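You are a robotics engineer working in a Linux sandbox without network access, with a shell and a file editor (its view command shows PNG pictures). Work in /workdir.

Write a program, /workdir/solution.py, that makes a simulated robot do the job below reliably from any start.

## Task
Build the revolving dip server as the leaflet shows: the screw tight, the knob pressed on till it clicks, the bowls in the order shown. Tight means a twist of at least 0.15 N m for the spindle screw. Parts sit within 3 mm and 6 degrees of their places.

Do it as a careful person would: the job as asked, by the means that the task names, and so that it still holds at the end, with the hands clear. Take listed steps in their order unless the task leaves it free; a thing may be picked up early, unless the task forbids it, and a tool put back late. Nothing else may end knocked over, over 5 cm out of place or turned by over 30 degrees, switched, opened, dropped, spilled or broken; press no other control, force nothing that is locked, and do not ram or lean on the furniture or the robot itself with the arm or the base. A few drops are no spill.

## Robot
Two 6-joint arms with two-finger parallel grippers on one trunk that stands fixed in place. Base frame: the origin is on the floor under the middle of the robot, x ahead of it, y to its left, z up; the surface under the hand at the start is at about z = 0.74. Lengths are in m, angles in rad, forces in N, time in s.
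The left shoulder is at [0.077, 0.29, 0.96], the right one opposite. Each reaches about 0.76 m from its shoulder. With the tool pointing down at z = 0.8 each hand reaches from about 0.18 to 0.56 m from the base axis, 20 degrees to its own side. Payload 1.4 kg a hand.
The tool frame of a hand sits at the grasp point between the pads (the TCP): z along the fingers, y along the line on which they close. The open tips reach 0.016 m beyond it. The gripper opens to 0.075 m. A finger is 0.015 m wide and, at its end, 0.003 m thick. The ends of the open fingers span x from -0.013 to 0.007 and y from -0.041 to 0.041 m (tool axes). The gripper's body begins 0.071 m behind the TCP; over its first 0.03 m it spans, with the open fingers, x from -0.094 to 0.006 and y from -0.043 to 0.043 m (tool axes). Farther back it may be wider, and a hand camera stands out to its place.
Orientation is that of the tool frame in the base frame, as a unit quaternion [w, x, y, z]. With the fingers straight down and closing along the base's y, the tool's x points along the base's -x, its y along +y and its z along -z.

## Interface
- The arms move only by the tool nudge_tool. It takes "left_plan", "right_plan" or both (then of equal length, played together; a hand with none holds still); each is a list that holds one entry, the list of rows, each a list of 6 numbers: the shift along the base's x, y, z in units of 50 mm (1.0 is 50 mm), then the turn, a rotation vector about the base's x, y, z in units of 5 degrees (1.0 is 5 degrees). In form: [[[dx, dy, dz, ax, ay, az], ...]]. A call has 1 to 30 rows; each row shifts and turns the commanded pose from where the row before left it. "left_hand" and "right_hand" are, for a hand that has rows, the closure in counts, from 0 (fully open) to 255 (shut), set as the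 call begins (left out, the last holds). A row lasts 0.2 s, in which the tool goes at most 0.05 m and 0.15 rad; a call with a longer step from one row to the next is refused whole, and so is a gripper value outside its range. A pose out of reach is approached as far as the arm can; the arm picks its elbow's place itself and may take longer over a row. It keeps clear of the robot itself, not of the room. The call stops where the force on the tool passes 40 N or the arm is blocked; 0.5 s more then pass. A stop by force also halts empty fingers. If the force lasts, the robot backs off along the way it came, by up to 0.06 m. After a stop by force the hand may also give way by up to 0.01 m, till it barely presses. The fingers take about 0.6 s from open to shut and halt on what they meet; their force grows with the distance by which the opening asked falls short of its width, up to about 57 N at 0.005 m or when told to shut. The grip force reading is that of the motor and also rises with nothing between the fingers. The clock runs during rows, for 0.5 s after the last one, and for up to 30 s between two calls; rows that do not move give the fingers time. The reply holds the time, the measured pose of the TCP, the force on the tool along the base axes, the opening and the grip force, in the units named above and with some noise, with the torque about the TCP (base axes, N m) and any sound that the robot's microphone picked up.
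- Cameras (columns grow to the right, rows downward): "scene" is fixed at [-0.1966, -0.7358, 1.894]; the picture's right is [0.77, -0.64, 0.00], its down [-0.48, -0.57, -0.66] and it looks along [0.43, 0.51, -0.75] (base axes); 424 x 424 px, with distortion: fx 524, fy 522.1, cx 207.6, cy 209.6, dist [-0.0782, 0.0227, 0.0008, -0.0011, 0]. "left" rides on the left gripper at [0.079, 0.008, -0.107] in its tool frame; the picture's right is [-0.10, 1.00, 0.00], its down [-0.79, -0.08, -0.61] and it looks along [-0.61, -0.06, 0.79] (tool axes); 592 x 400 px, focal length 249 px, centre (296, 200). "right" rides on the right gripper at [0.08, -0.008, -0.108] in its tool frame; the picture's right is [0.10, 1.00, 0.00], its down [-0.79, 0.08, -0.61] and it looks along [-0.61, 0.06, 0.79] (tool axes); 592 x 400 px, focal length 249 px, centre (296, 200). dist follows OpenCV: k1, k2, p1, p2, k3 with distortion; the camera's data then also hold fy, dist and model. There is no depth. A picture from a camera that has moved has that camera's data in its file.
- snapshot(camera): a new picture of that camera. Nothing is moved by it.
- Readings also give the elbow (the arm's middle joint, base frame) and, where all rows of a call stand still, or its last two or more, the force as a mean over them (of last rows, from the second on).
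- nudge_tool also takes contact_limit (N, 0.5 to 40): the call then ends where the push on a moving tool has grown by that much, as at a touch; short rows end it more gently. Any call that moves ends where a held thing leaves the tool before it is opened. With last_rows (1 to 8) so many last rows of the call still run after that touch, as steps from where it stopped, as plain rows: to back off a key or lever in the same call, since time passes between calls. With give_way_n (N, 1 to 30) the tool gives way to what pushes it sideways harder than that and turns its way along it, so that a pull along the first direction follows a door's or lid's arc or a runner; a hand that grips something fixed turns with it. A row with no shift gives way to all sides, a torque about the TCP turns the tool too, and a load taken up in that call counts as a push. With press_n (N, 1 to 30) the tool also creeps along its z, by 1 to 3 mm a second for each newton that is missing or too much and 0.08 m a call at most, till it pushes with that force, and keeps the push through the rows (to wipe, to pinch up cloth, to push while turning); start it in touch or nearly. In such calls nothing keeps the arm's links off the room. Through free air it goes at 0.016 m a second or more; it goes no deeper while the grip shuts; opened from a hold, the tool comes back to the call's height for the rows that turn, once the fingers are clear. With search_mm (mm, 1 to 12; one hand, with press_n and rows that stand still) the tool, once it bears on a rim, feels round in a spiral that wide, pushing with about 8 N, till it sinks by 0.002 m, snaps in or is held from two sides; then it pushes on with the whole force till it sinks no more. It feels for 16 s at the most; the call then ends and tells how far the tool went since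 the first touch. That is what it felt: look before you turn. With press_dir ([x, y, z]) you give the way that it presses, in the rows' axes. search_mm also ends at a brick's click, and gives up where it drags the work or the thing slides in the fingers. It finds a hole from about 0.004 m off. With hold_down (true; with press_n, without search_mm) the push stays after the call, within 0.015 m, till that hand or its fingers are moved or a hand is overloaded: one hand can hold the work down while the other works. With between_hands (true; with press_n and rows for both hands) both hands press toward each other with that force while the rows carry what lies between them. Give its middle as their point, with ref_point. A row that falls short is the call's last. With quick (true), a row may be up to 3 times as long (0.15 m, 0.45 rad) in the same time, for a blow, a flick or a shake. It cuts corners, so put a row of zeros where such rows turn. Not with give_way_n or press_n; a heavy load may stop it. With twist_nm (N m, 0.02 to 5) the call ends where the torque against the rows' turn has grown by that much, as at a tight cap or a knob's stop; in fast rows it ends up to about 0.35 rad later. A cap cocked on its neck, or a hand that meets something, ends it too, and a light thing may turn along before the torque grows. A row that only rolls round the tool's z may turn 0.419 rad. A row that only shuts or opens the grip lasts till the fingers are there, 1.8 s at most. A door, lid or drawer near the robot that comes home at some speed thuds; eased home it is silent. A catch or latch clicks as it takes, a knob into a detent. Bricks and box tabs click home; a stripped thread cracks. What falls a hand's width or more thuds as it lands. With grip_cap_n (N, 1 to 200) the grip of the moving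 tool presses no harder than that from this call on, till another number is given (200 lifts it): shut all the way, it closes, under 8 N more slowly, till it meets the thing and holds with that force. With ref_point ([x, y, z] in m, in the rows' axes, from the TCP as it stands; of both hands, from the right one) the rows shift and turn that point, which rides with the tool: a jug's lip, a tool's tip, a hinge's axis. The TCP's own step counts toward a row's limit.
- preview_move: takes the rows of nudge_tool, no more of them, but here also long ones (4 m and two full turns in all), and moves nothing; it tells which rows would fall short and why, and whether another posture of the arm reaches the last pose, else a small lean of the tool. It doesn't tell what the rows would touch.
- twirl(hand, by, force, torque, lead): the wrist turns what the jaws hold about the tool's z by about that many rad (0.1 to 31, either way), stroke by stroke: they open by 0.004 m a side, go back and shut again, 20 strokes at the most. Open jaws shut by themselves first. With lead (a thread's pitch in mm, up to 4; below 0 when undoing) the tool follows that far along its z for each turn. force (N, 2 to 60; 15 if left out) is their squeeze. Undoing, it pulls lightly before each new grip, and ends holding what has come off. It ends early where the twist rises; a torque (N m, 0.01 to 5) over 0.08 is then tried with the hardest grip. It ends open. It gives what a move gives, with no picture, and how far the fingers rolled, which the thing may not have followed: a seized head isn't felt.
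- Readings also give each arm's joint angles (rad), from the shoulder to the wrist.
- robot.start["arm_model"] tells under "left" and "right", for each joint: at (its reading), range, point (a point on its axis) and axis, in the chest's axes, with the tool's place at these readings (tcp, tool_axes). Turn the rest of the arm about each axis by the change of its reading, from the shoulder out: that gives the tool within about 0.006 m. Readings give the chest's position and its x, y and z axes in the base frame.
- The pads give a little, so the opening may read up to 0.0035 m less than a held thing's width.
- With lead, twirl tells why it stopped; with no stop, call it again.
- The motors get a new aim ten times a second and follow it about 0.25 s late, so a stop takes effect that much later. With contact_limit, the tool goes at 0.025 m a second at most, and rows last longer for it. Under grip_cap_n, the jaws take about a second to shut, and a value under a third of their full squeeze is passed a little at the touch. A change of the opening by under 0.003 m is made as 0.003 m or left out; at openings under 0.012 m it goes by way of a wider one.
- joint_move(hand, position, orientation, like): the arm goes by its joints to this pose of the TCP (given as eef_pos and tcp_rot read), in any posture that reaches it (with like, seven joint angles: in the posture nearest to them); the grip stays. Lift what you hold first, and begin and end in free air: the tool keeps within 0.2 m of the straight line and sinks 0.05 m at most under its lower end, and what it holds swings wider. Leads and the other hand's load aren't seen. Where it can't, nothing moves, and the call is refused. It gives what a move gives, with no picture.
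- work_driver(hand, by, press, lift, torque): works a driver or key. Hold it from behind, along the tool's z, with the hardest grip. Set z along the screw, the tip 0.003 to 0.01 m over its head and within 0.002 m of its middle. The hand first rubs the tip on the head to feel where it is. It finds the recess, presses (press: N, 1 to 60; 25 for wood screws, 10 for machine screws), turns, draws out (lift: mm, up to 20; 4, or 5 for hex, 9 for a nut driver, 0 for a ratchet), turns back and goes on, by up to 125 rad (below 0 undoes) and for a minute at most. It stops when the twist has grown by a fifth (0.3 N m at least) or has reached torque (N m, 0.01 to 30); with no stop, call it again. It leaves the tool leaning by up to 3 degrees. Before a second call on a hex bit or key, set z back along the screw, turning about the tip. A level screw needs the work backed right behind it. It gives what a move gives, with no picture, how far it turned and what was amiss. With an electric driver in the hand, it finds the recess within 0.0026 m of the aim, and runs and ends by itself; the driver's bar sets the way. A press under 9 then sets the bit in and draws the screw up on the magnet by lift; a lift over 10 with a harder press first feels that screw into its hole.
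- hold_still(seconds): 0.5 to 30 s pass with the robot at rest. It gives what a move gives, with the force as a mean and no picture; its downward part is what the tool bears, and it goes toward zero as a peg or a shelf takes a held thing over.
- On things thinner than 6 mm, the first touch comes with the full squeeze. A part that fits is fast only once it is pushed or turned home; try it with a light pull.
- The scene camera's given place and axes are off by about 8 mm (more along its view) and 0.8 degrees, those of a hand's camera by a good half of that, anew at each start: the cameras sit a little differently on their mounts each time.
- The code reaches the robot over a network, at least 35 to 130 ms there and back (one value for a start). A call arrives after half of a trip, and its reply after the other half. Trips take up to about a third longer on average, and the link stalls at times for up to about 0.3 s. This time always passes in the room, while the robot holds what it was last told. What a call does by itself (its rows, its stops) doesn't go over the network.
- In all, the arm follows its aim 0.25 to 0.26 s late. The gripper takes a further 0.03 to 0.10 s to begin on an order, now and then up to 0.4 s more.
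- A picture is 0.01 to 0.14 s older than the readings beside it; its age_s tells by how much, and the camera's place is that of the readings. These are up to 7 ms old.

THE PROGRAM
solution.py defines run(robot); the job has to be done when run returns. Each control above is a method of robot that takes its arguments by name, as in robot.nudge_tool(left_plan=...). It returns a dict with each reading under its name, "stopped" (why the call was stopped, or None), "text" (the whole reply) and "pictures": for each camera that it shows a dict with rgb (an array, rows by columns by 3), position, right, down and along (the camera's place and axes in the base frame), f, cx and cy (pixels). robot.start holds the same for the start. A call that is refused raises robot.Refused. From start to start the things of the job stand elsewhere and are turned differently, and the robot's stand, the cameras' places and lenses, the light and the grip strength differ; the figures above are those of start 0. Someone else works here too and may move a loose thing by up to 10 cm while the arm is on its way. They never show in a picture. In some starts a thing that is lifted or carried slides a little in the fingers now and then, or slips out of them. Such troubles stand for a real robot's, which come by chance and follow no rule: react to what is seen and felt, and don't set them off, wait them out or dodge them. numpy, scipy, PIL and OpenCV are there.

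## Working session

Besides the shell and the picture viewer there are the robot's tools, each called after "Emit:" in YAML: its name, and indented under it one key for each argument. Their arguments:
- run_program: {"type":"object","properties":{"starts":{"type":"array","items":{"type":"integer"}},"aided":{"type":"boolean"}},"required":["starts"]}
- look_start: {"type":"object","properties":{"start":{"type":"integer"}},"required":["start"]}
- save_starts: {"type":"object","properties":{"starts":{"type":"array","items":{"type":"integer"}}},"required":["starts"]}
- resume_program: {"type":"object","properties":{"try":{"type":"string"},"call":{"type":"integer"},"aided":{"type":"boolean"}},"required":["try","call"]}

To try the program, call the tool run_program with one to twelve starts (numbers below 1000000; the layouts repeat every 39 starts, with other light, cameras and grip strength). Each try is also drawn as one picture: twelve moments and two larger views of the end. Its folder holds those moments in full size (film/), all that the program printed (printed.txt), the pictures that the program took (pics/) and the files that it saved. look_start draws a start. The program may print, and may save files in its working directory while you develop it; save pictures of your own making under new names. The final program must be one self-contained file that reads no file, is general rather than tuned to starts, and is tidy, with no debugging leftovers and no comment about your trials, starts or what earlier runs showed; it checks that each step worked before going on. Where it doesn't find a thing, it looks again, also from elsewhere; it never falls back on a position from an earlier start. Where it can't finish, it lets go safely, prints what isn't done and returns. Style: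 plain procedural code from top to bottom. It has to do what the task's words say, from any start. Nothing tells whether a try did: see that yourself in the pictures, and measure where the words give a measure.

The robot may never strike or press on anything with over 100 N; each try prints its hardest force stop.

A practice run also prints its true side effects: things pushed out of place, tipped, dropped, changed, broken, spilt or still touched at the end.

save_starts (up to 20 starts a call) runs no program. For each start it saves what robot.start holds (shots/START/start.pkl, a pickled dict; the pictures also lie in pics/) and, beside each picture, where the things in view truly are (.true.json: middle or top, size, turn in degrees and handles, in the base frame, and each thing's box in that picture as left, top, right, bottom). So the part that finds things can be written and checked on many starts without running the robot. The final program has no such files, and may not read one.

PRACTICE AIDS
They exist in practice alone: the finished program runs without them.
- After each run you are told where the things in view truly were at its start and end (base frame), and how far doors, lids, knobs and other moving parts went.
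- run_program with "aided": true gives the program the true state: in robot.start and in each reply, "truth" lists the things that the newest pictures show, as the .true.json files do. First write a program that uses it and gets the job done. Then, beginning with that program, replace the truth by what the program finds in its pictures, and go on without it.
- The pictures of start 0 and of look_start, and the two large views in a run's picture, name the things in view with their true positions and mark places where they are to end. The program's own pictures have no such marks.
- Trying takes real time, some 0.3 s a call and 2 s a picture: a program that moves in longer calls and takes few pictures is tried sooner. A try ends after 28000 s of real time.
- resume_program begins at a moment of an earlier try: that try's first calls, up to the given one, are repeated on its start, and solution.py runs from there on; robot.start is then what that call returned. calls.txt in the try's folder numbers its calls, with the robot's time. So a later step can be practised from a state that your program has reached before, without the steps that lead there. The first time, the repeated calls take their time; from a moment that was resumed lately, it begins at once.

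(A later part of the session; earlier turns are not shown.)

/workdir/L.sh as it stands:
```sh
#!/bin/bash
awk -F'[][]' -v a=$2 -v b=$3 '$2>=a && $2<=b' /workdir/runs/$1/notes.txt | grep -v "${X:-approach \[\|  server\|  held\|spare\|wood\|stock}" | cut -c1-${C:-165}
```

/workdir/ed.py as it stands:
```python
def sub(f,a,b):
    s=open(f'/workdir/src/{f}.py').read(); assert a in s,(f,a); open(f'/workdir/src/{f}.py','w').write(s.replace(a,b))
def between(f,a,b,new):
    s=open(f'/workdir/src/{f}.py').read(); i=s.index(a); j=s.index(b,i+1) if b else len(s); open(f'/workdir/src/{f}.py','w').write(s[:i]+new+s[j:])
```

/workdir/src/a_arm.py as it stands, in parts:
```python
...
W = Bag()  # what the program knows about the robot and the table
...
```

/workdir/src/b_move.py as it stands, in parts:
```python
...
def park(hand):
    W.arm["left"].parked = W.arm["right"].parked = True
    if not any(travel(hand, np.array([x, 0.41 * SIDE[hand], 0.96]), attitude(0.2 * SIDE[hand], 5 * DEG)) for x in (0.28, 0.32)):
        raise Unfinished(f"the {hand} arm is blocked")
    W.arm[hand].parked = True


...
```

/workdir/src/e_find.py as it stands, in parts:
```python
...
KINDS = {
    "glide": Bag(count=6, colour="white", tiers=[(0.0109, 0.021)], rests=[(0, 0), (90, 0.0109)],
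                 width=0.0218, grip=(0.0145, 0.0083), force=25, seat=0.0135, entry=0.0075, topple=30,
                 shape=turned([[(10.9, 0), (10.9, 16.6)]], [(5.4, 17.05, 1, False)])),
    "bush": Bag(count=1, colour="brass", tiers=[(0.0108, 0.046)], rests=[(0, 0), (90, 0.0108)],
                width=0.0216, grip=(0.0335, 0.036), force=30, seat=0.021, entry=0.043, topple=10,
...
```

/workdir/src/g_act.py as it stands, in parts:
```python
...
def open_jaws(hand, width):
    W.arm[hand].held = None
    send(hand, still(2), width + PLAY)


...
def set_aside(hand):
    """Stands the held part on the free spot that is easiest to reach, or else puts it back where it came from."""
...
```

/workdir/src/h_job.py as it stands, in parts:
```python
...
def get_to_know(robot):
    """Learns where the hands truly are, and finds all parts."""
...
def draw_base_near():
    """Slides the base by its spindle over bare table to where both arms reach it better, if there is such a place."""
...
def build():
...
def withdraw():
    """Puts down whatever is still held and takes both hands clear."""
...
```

```bash
cd /workdir && for s in 53 64 67 68; do echo == $s; grep -h "] stroke" runs/030_start$s/notes.txt | tail -7 | cut -c1-170; done
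```

```text
== 53
[556] stroke 174 4.85 [0.0, -0.08, 0.05] 0.0115 54.3000 [(-142.0, [0.797, 0.823]), (76.0, [0.74, 0.804])]
[568] stroke 174 5.33 [0.01, -0.04, 0.03] 0.0115 54.0000 [(45.0, [0.797, 0.823]), (76.0, [0.74, 0.804])]
[581] stroke 174 5.82 [0.01, -0.06, 0.09] 0.0118 53.8000 [(-41.0, [0.796, 0.822]), (76.0, [0.74, 0.804])]
[592] stroke 30 5.90 [0.0, -0.04, 0.03] 0.0117 53.9000 [(-44.0, [0.796, 0.822]), (76.0, [0.74, 0.804])]
[603] stroke 32 5.99 [0.0, -0.03, 0.02] 0.0118 53.8000 [(-45.0, [0.796, 0.822]), (76.0, [0.74, 0.804])]
[614] stroke 32 6.08 [0.05, 0.04, -0.01] 0.0117 54.1000 [(-46.0, [0.796, 0.822]), (76.0, [0.74, 0.804])]
[625] stroke 32 6.17 [0.05, 0.09, -0.01] 0.0117 54.1000 [(-46.0, [0.796, 0.822]), (76.0, [0.74, 0.804])]
== 64
[594] stroke 175 4.36 [0.04, 0.03, 0.06] 0.0121 24.5000 [(-174.0, [0.798, 0.824]), (-153.0, [0.74, 0.804])]
[606] stroke 175 4.85 [-0.06, -0.07, 0.1] 0.0117 50.2000 [(14.0, [0.797, 0.823]), (-153.0, [0.74, 0.804])]
[617] stroke 174 5.33 [0.05, -0.04, 0.01] 0.0113 49.6000 [(-160.0, [0.797, 0.823]), (-153.0, [0.74, 0.804])]
[630] stroke 82 5.56 [0.01, -0.01, -0.01] 0.0117 50.0000 [(134.0, [0.796, 0.822]), (-153.0, [0.74, 0.804])]
[640] stroke 39 5.67 [0.01, 0.04, -0.07] 0.0117 50.4000 [(115.0, [0.796, 0.822]), (-153.0, [0.74, 0.804])]
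[651] stroke 42 5.78 [0.01, -0.07, -0.01] 0.0117 50.0000 [(112.0, [0.796, 0.822]), (-153.0, [0.74, 0.804])]
[662] stroke 47 5.91 [0.0, -0.05, -0.06] 0.0117 50.2000 [(108.0, [0.796, 0.822]), (-153.0, [0.74, 0.804])]
== 67
[581] stroke 175 4.85 [0.02, -0.04, 0.08] 0.0116 51.3000 [(-89.0, [0.797, 0.823]), (-52.0, [0.74, 0.804])]
[592] stroke 174 5.33 [0.07, 0.1, 0.03] 0.0116 50.9000 [(97.0, [0.797, 0.823]), (-52.0, [0.74, 0.804])]
[603] stroke 173 5.81 [0.0, -0.04, 0.12] 0.0120 51.4000 [(7.0, [0.796, 0.822]), (-52.0, [0.74, 0.804])]
[614] stroke 39 5.92 [0.05, 0.0, 0.0] 0.0118 51.0000 [(6.0, [0.796, 0.822]), (-52.0, [0.74, 0.804])]
[625] stroke 39 6.03 [0.06, 0.04, 0.01] 0.0118 51.2000 [(5.0, [0.796, 0.822]), (-52.0, [0.74, 0.804])]
[638] stroke 42 6.15 [0.01, -0.02, -0.04] 0.0120 50.9000 [(4.0, [0.796, 0.822]), (-52.0, [0.74, 0.804])]
[650] stroke 43 6.27 [0.01, -0.02, -0.02] 0.0120 51.2000 [(3.0, [0.796, 0.822]), (-52.0, [0.74, 0.804])]
== 68
[636] stroke 174 3.88 [0.08, -0.02, 0.07] 0.0120 23.5000 [(-133.0, [0.798, 0.824]), (-75.0, [0.74, 0.804])]
[648] stroke 175 4.36 [-0.04, -0.06, 0.07] 0.0120 29.1000 [(51.0, [0.798, 0.824]), (-75.0, [0.74, 0.804])]
[660] stroke 174 4.85 [0.18, 0.12, 0.09] 0.0120 59.8000 [(-124.0, [0.797, 0.823]), (-75.0, [0.74, 0.804])]
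[673] stroke 174 5.33 [0.11, 0.16, 0.07] 0.0120 59.9000 [(63.0, [0.797, 0.823]), (-75.0, [0.74, 0.804])]
[685] stroke 93 5.59 [0.0, 0.09, -0.06] 0.0115 60.3000 [(3.0, [0.796, 0.822]), (-75.0, [0.74, 0.804])]
[698] stroke 52 5.73 [0.01, 0.0, -0.07] 0.0115 59.9000 [(-15.0, [0.796, 0.822]), (-75.0, [0.74, 0.804])]
[709] stroke 19 5.79 [0.04, 0.09, -0.01] 0.0118 60.2000 [(-36.0, [0.796, 0.822]), (-75.0, [0.74, 0.804])]
```

```bash
cd /workdir && ./L.sh 030_start68 408 530 | grep -vE "approach|server" | cut -c1-200; cat vw.py | head -30
```

```text
[411]    sits 0.78 49 1.00 [-1.   0.1  0.8] [ 0.035 -0.007 -0.001]
[411]    released washer err [-4.1  1.9 -0.2] tilt 0 2 z [0.805, 0.814]
[411] ===== 10 screw t=552 mem 377 cpu 78
[411] move screw right 32.9 [ 0.443 -0.27   0.752] [ 42.  45. 150. -35.   0.] None
[416]    refind 0.36 19 [-14.3 -18.6   7. ] [ 0. 75.]
[416]    refind screw NONE
[416] SEARCH screw
[474] ===== 11 listed t=640 mem 377 cpu 100
[474] move screw right 35.8 [ 0.443 -0.272  0.752] [  2.  30.  60.  30. -40.] [ 0.421 -0.124  0.752]
[480]    refind 0.91 31 [0.5 1.7 0.7] [  79. -138.]
[480]    refind screw err [-1.8  2.   1.1] tilt 79 79 z [0.744, 0.765]
[484]    shut right [ 422.3 -284.   766.4] F [-0.6, -0.3, 0.8] w 0.0135 gf 24.5000
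[484]    grasp [-0.4 -1.1 -1.5]
[487]    lifted screw err [-1.  -3.2  0.9] tilt 78 75 z [0.757, 0.779]
[493] move screw right 12.7 [ 0.421 -0.124  0.752] [ 60.  45. 150. -35.   0.] None
[498]    refind 0.85 30 [-4.5  0.4  0.4] [ 79. -86.]
[498]    refind screw err [-3.7 -0.4  0.8] tilt 79 79 z [0.744, 0.765]
[498] move screw right 20.0 [ 0.409 -0.122  0.752] [94.  0. 60.  0.  0.] [ 0.421 -0.124  0.752]
[503]    refind 0.93 32 [0.9 2.7 0.2] [ 79. -85.]
[503]    refind screw err [-2.8  2.2  1. ] tilt 79 79 z [0.744, 0.765]
[509]    shut right [ 411.4 -140.6  765. ] F [-2.6, -1.6, 1.8] w 0.0120 gf 23.1000
[509]    grasp [-0.5 -0.5 -2. ]
[513]    lifted screw err [-2.8  1.7  1.1] tilt 79 78 z [0.767, 0.787]
[519] move screw right 12.7 [ 0.42  -0.124  0.752] [ 60.  45. 150. -35.   0.] None
[524]    refind 0.98 27 [-1.1 -2.8  0.6] [  79. -119.]
[524]    refind screw err [-3.9 -0.8  0.9] tilt 79 79 z [0.744, 0.765]
[529]    shut right [ 404.6 -152.6  766.2] F [0.0, -0.6, 0.8] w 0.0107 gf 24.9000
[529]    grasp [ 0.6  0.6 -0.9]
from off import *
D=load(sys.argv[1]); ims=[]; s=float(os.environ.get('S',3)); B=[int(x) for x in os.environ.get('B','216,70,376,220').split(',')]
for n in sys.argv[2:]:
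    v=getview(D,int(n),D['by'][max(k for k in D['by'] if k<=int(n))]['model']); items=[]
    if W.arm[v.hand].held: fit_held(v); p=in_hand(v.hand,v.grip); items.append((KINDS[p.kind].shape,(p.p,p.R)))
    if not os.environ.get('NOS'):
        f=fit_server(v)
        if f: items.append((server_shape(),(f.p,f.R)))
    ims.append(draw(v,[] if os.environ.get('RAW') else items,s,B))
mont(ims,'v/a.png',int(os.environ.get('C',4)),1.0,sys.argv[2:]); flush()
```

```bash
cd /workdir && RAW=1 NOS=1 S=1.3 B=0,0,592,400 C=2 python3 vw.py 030_start68 416 480
```

```text
(no output)
```

View /workdir/v/a.png

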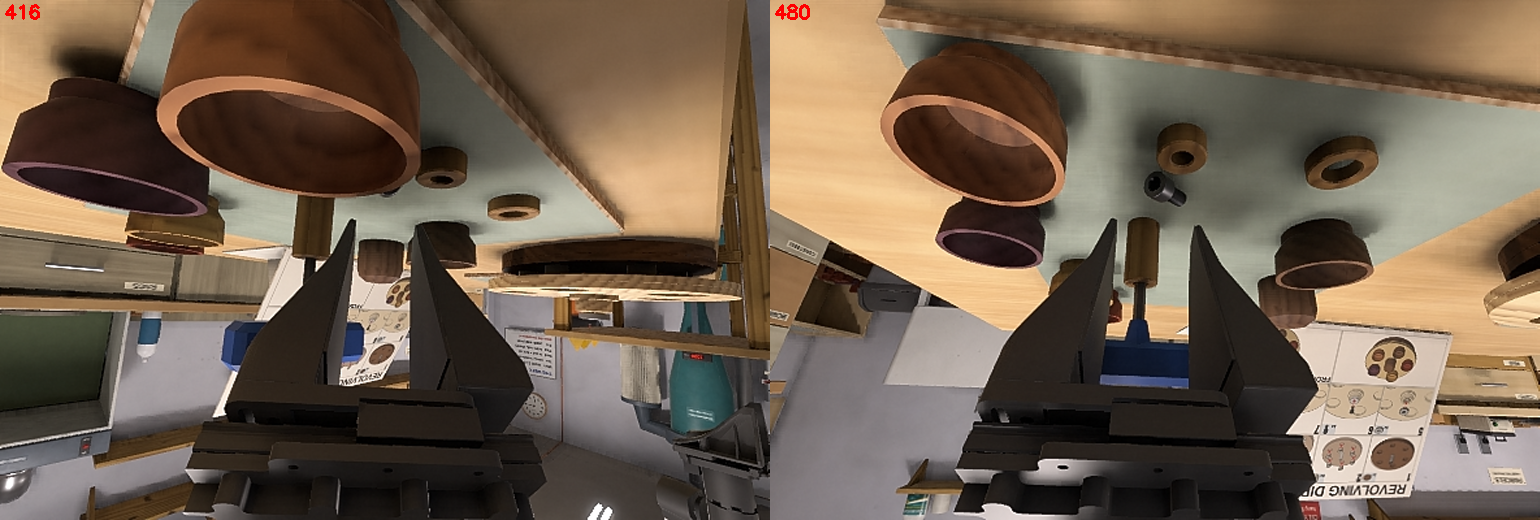

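View /workdir/runs/030_start73/film.png

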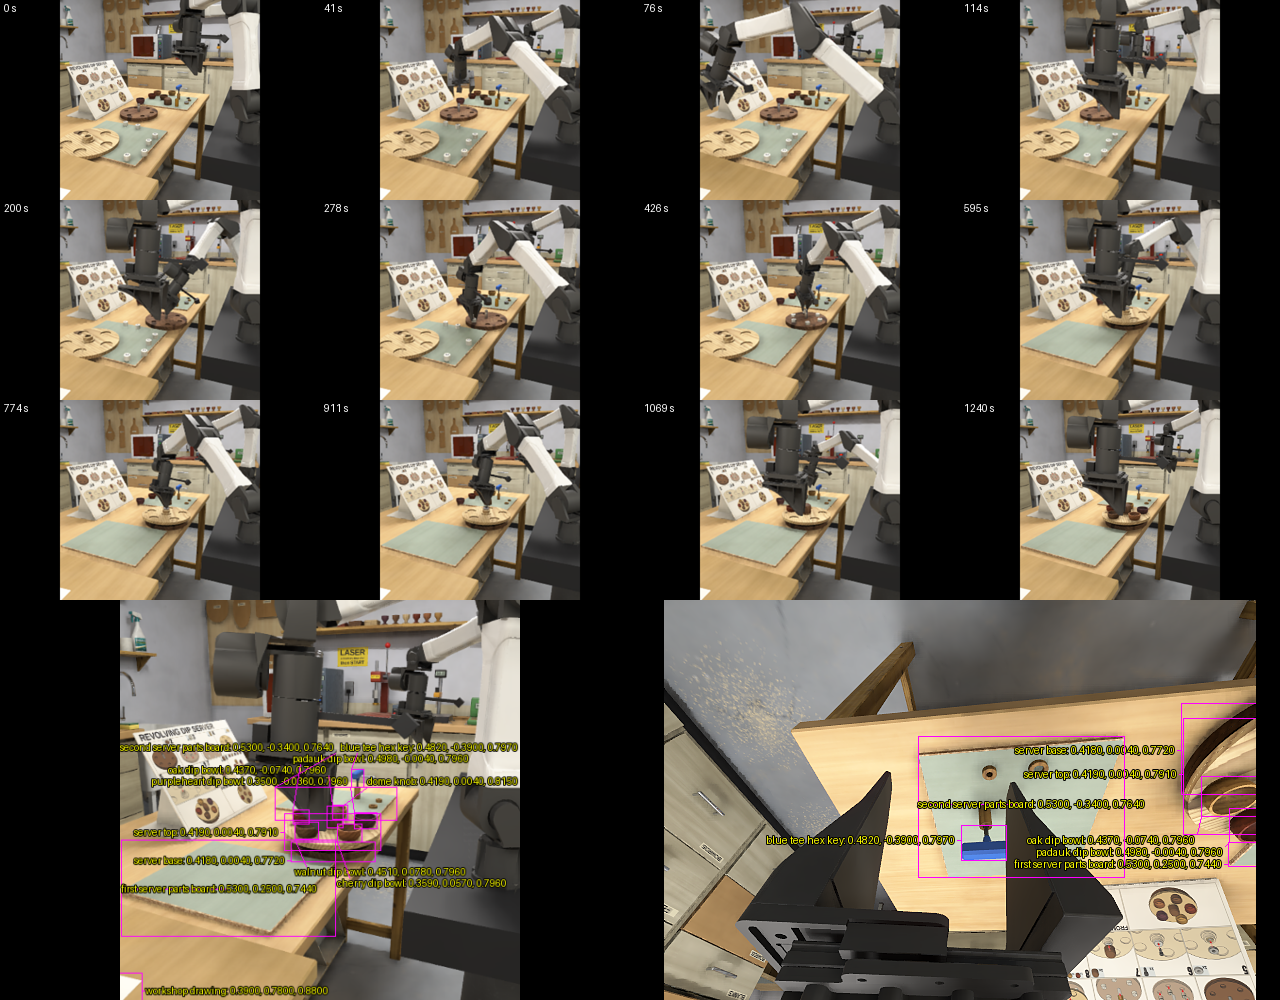

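```bash
cd /workdir && cat > ed1.py <<'EOF'
from ed import *
between('h_job','def withdraw():',None,'''def withdraw():
    """Puts down whatever is still held and takes both hands clear."""
    for hand, arm in W.arm.items():
        try:
            if arm.held:
                set_aside(hand)
            if not arm.parked:
                park(hand)
        except (Unfinished, W.robot.Refused) as trouble:
            open_jaws(hand, 0.06)
            print(f"The {hand} hand has let go but may not be clear: {trouble}.")


def run(robot):
    try:
        get_to_know(robot)
        draw_base_near()
        build()
        print("The dip server is built.")
    except (Unfinished, robot.Refused) as trouble:
        missing = [kind for kind, spec in KINDS.items() if sum(seat.kind == kind for seat in W.fitted) < spec.count]
        print(f"Not done: {trouble}. Still to be fitted: {', '.join(missing) or 'nothing'}.")
    withdraw()
''')
EOF
python3 ed1.py
cat > final.sh <<'EOF'
#!/bin/bash
cat src/[a-h]_*.py | grep -v '#D$' > ${1:-solution.py}; python3 -m py_compile ${1:-solution.py} && python3 lint.py ${1:-solution.py}
EOF
cat > lint.py <<'EOF'
import ast,sys,builtins,collections,re
src=open(sys.argv[1]).read(); T=ast.parse(src)
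loads=collections.Counter(n.id for n in ast.walk(T) if isinstance(n,ast.Name) and isinstance(n.ctx,ast.Load))
top=set()
for n in T.body:
    if isinstance(n,(ast.FunctionDef,ast.ClassDef)): top.add(n.name)
    elif isinstance(n,(ast.Import,ast.ImportFrom)): top|={a.asname or a.name for a in n.names}
    else: top|={m.id for m in ast.walk(n) if isinstance(m,ast.Name) and isinstance(m.ctx,ast.Store)}
print('unused top',[t for t in top if not loads[t] and t!='run'])
for f in T.body:
    if isinstance(f,ast.FunctionDef):
        st={m.id for m in ast.walk(f) if isinstance(m,ast.Name) and isinstance(m.ctx,ast.Store)}|{a.arg for a in ast.walk(f) if isinstance(a,ast.arg)}|{m.name for m in ast.walk(f) if isinstance(m,(ast.FunctionDef,ast.ExceptHandler)) and m is not f and m.name}
        ld={m.id for m in ast.walk(f) if isinstance(m,ast.Name) and isinstance(m.ctx,ast.Load)}
        if st-ld-{'_'}: print('unused in',f.name,st-ld-{'_'})
        if ld-st-top-set(dir(builtins)): print('UNDEFINED in',f.name,ld-st-top-set(dir(builtins)))
        if st&top-{'spec'}: print('shadows in',f.name,st&top)
attrs=collections.Counter(n.attr for n in ast.walk(T) if isinstance(n,ast.Attribute) and isinstance(n.ctx,ast.Load))
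sets={n.attr for n in ast.walk(T) if isinstance(n,ast.Attribute) and isinstance(n.ctx,ast.Store)}|{k.arg for n in ast.walk(T) if isinstance(n,ast.Call) and getattr(n.func,'id','') in('Bag','dict') for k in n.keywords if k.arg}
print('attrs never read',sorted(a for a in sets if not attrs[a] and '"%s"'%a not in src))
L=src.split('\n'); print(len(L),'lines; over 130:',[(i+1,len(l)) for i,l in enumerate(L) if len(l)>130],'over 120:',sum(len(l)>120 for l in L))
EOF
chmod +x final.sh; ./final.sh v/final.py; grep -n "#" v/final.py | grep -v "# ------" | cut -c1-190
```

```text
unused top []
shadows in rx {'a'}
shadows in ry {'a'}
shadows in rz {'a'}
shadows in wrap {'a'}
shadows in heading {'a'}
shadows in at_height {'z', 'p'}
shadows in apart {'p'}
shadows in bearing {'p'}
shadows in inverse {'z', 'r', 'p'}
shadows in true_angles {'p'}
shadows in motor_angles {'p'}
shadows in slack {'p'}
shadows in read_angles {'a'}
shadows in read_pose {'z', 'x', 'y'}
shadows in corrected {'p'}
shadows in near {'p'}
shadows in disc {'r'}
shadows in circle {'z', 'x', 'a', 'y'}
shadows in send {'r'}
shadows in follow {'p'}
shadows in lower {'k'}
shadows in pulled_in {'p'}
shadows in rise {'height', 'p'}
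shadows in back_off {'p'}
shadows in arc {'z', 'r', 'p'}
shadows in travel {'b', 'a', 'p'}
shadows in park {'x'}
shadows in approach {'p'}
shadows in place_camera {'p'}
shadows in look {'p'}
shadows in project {'p'}
shadows in on_plane {'z'}
shadows in visible {'height'}
shadows in find_edges {'b', 'k', 'a'}
shadows in silhouette {'z', 'r'}
shadows in outline {'k', 'z', 'x', 'y', 'behind', 'p'}
shadows in fit {'p'}
shadows in plan_view {'z'}
shadows in calibrate_mount {'b', 'x', 'a'}
shadows in spot_base {'share'}
shadows in fit_base {'a', 'p'}
shadows in update_models {'z', 'x', 'p'}
shadows in add_sighting {'p'}
shadows in overlook {'p'}
shadows in find_base {'x', 'y'}
shadows in begin {'x'}
shadows in turned {'z', 'r', 'behind'}
shadows in layer {'z'}
shadows in loose_part {'p'}
shadows in guesses {'spec', 'a'}
shadows in share {'z'}
shadows in take_stock {'spec', 'p'}
shadows in name_woods {'r'}
shadows in note_landmarks {'height'}
shadows in fit_top {'a', 'p'}
shadows in find_top {'height'}
shadows in server_shape {'z', 'x', 'r', 'y'}
shadows in fit_server {'a'}
shadows in relief_of {'spec', 'height'}
shadows in pad {'x'}
shadows in stance_cost {'p'}
shadows in find_ball {'r', 'a'}
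shadows in descend {'p'}
shadows in take {'spec', 'p'}
shadows in put_down {'p'}
shadows in come_to_seat {'spec', 'p'}
shadows in insert {'spec', 'height'}
shadows in sits {'p'}
shadows in look_about {'x', 'y'}
shadows in calibrate_and_survey {'p'}
shadows in out_of_reach {'p'}
shadows in draw_base_near {'p'}
shadows in screw_pose {'height'}
shadows in tighten {'spec', 'height'}
attrs never read ['spread']
1970 lines; over 130: [(1326, 131), (1342, 131), (1587, 131), (1632, 134)] over 120: 35
10:W = Bag()  # what the program knows about the robot and the table
255:RUN_UP = np.array([0.022, 0.04, 0.04, -0.08, -0.025, 0])  # each joint comes from the side that a descent keeps
611:# an arm's errors in mrad and mm: six joint offsets, four sags, the camera's mount (six), the stand's shift and lean
773:    W.barred, W.empty = [], []  # stances that have failed, and places where a part was sought in vain
803:# tiers: radius and height of the cylinders that hold a part.
804:# rests: the ways it can lie, as the lean of its axis in degrees and the height of its foot's middle.
805:# width, grip, force: the jaws' gap on it, where on its axis they take it (upright, lying), and how hard.
806:# seat, entry: height of its foot over the base's when it is fitted, and how far it goes in.
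807:# topple: the slant in degrees from which it falls back on its foot.
836:# the bowls' woods in the leaflet's order, clockwise from above, with their pinkness, warmth and brightness
1208:    heights[:, abs(GRID_Y - W.middle[1]) > 0.585] = 0.885  # furniture beside the table
1219:PLAY = 0.014  # how much wider than a part the jaws open
1234:    solid = solid - 0.005 * rims  # a fingertip may come to rest on the edge of a board or a recess
1252:    sought = point + (-0.02 if is_fitted("knob") and apart(point, W.base) < 0.1 else 0.005) * UP  # the knob may hide a recess
1335:            unseen = (TILTS > 42 * DEG) * (part.kind == "bush")  # from so low the camera misses the base
1384:# where a part is tried next, in mm along and across the camera's view, if it has not gone in
1587:    drift = 1.2 if seat.kind in ("washer", "bowl") else np.sin(tilt)  # in mm: a part that touches down slides away from the camera
1593:                return False  # it has turned so far in the fingers that the camera would come down on the server
1607:            lower(hand, height)  # it binds while it is held, and slides the rest of the way once it is let go
1615:            return False  # it has been levered round in the fingers and has to be taken anew
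1857:PITCH, THREAD = 0.00125, 0.0067  # how far the screw goes down in a turn, and in all
```

```bash
cd /workdir && for f in src/[a-h]_*.py; do grep -v '#D$' $f | awk -v f=$(basename $f .py) 'length>120{print f": "$0}'; done
```

```text
b_move:     if not any(travel(hand, np.array([x, 0.41 * SIDE[hand], 0.96]), attitude(0.2 * SIDE[hand], 5 * DEG)) for x in (0.28, 0.32)):
c_see:     """Corners of the outline of a convex turned body, given as circles: radius, height and, if off the axis, x and y."""
d_cal:         W.reply = robot.joint_move(hand=hand, position=robot.start[hand + "_eef_pos"], orientation=robot.start[hand + "_tcp_rot"],
e_find:     match = np.array([tinted * colour_match(view, kind, pose, shifts) + 2 * (1 - tinted) * edge_match(view, shape, pose, shifts)
e_find:     found.merit = (1 - tinted) * found.score + tinted * colour_match(view, kind, (found.p, found.R), np.zeros((1, 3)))[0]
e_find:     for f in sorted((f for view in views for f in detect(view, kind, region)), key=lambda f: -f.merit * min(f.count, 30)):
e_find:         seen = [f] + [settle(view, kind, [(f.p, f.R)], 0.6 * gap) for view in views if view is not f.view and in_sight(view, f)]
e_find:     for part in sorted(found, key=lambda part: 0.12 * sum(apart(p, middle_of(part)) < 0.02 for p in W.empty) - part.merit):
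f_plan:         rings = [ring for ring in TOP.rings if not is_fitted("bowl", ring[:2]) and ring[2] > 0.015 * is_fitted("washer")]
f_plan:     rings = [(*ring[:2], 0.0109, 0.0301, -1, False) if is_fitted("glide", ring[:2]) else ring for ring in BASE_POCKETS.rings]
f_plan:     found = fit(view, shape, (place + shifts[j], rz(W.base_yaw + swings[i] * DEG)), [0.003, 0.003, 0.003, 0.012, 0.012, 0.03])
f_plan:     """The point between the fingertips, in tool axes, that meets a part's axis; the lowest corner is 5.5 mm under it."""
f_plan:     sought = point + (-0.02 if is_fitted("knob") and apart(point, W.base) < 0.1 else 0.005) * UP  # the knob may hide a recess
f_plan:     failures = sum(side == hand and apart(place, point) < 0.02 and (axes * R).sum() > 2.85 for side, place, axes in W.barred)
f_plan:     return ((tilt / (20 * DEG)) ** 2 + (veer / (70 * DEG)) ** 2 + (stretch / 0.2) ** 2 + (max(0, 0.12 - room) / 0.05) ** 2
f_plan:         ways.append(dict(along=spec.height / 2, yaws=[yaw + np.pi / 2], width=spec.height, lift=0.001, ends=True, cost=8))
f_plan:             ways += [dict(askew, along=0.009, width=0.0069, lift=0.002, cost=10 + 24 * skew ** 2)] * (part.kind == "screw")
f_plan:         ways += [dict(part=end, along=spec.grip[1], yaws=[toward + yaw], steps=sign * round(lean / TILT_STEP) if known else None)
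f_plan:     reach = np.min([abs(np.hypot(GRID_X[:, None] - shoulder(hand)[0], GRID_Y - shoulder(hand)[1]) - 0.38) for hand in SIDE], 0)
f_plan:     """The first move of the cheapest way from a part to its seat, straight or by way of a spot; with no seat, to a spot."""
f_plan:             goal = Bag(kind=part.kind, p=at_height(spot - spec.grip[1] * R[:, 2], spot[2] + spec.rests[1][1]), R=R, ball_seen=True)
f_plan:     for hand, grasp in ((hand, grasp) for hand in SIDE for grasp in grasps(part) if grasp.steps is not None or relay and spots):
f_plan:                 options.append((goal, onward + grasp.cost, 0, stances(hand, grasp_point(goal, grasp), grasp.width, [yaw])))
f_plan:                 options += [(goal, onward + 8 * (5 * short / max(spec.topple, 1)) ** 2, grasp.steps - short * np.sign(grasp.steps),
g_act:     ways = sorted((stance_cost(hand, point, 0.022, axis + a * DEG, tilt) + 12 * np.sin(a * DEG) ** 2, hand, axis + a * DEG, tilt)
g_act:     slid = shifts[(edge_match(view, shape, (start, part.R), shifts) - 2 * np.linalg.norm(shifts * [2, 2, 1], axis=1)).argmax()]
g_act:     drift = 1.2 if seat.kind in ("washer", "bowl") else np.sin(tilt)  # in mm: a part that touches down slides away from the camera
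g_act:     there = found.score > 0.82 and found.count >= 24 or found.score > 0.5 and (colour > 0.25 or seat.kind in ("screw", "knob"))
g_act:     return there and apart(found.p, p) < 0.003 and abs(found.p[2] - p[2]) < 0.004 and found.R[:, 2] @ server.R[:, 2] > np.cos(5 * DEG)
h_job:     """Calibrates both arms on the base and looks over the table; the pictures, or None if the base was moved meanwhile."""
h_job:     cost, hand, yaw, tilt = min((sum(stance_cost(hand, p + point, 0.022, yaw, tilt) for p in (W.base, goal)), hand, yaw, tilt)
h_job:     """Takes a part to a free spot, or into its seat. The top hides the server, so the empty hand looks at that first."""
h_job:     """Turns the screw down with the fingers till it holds against their twist twice running; False if it isn't there."""
h_job:         if descend(hand, *screw_pose(hand, height, sweep, tilt), 0.0105) and shut_jaws(hand, spec.width, 200 if firm else 28):
h_job:             follow(hand, [screw_pose(hand, height, veer, tilt) for veer in np.arange(sweep, -sweep - 0.01, -7 * DEG)[1:]],
```

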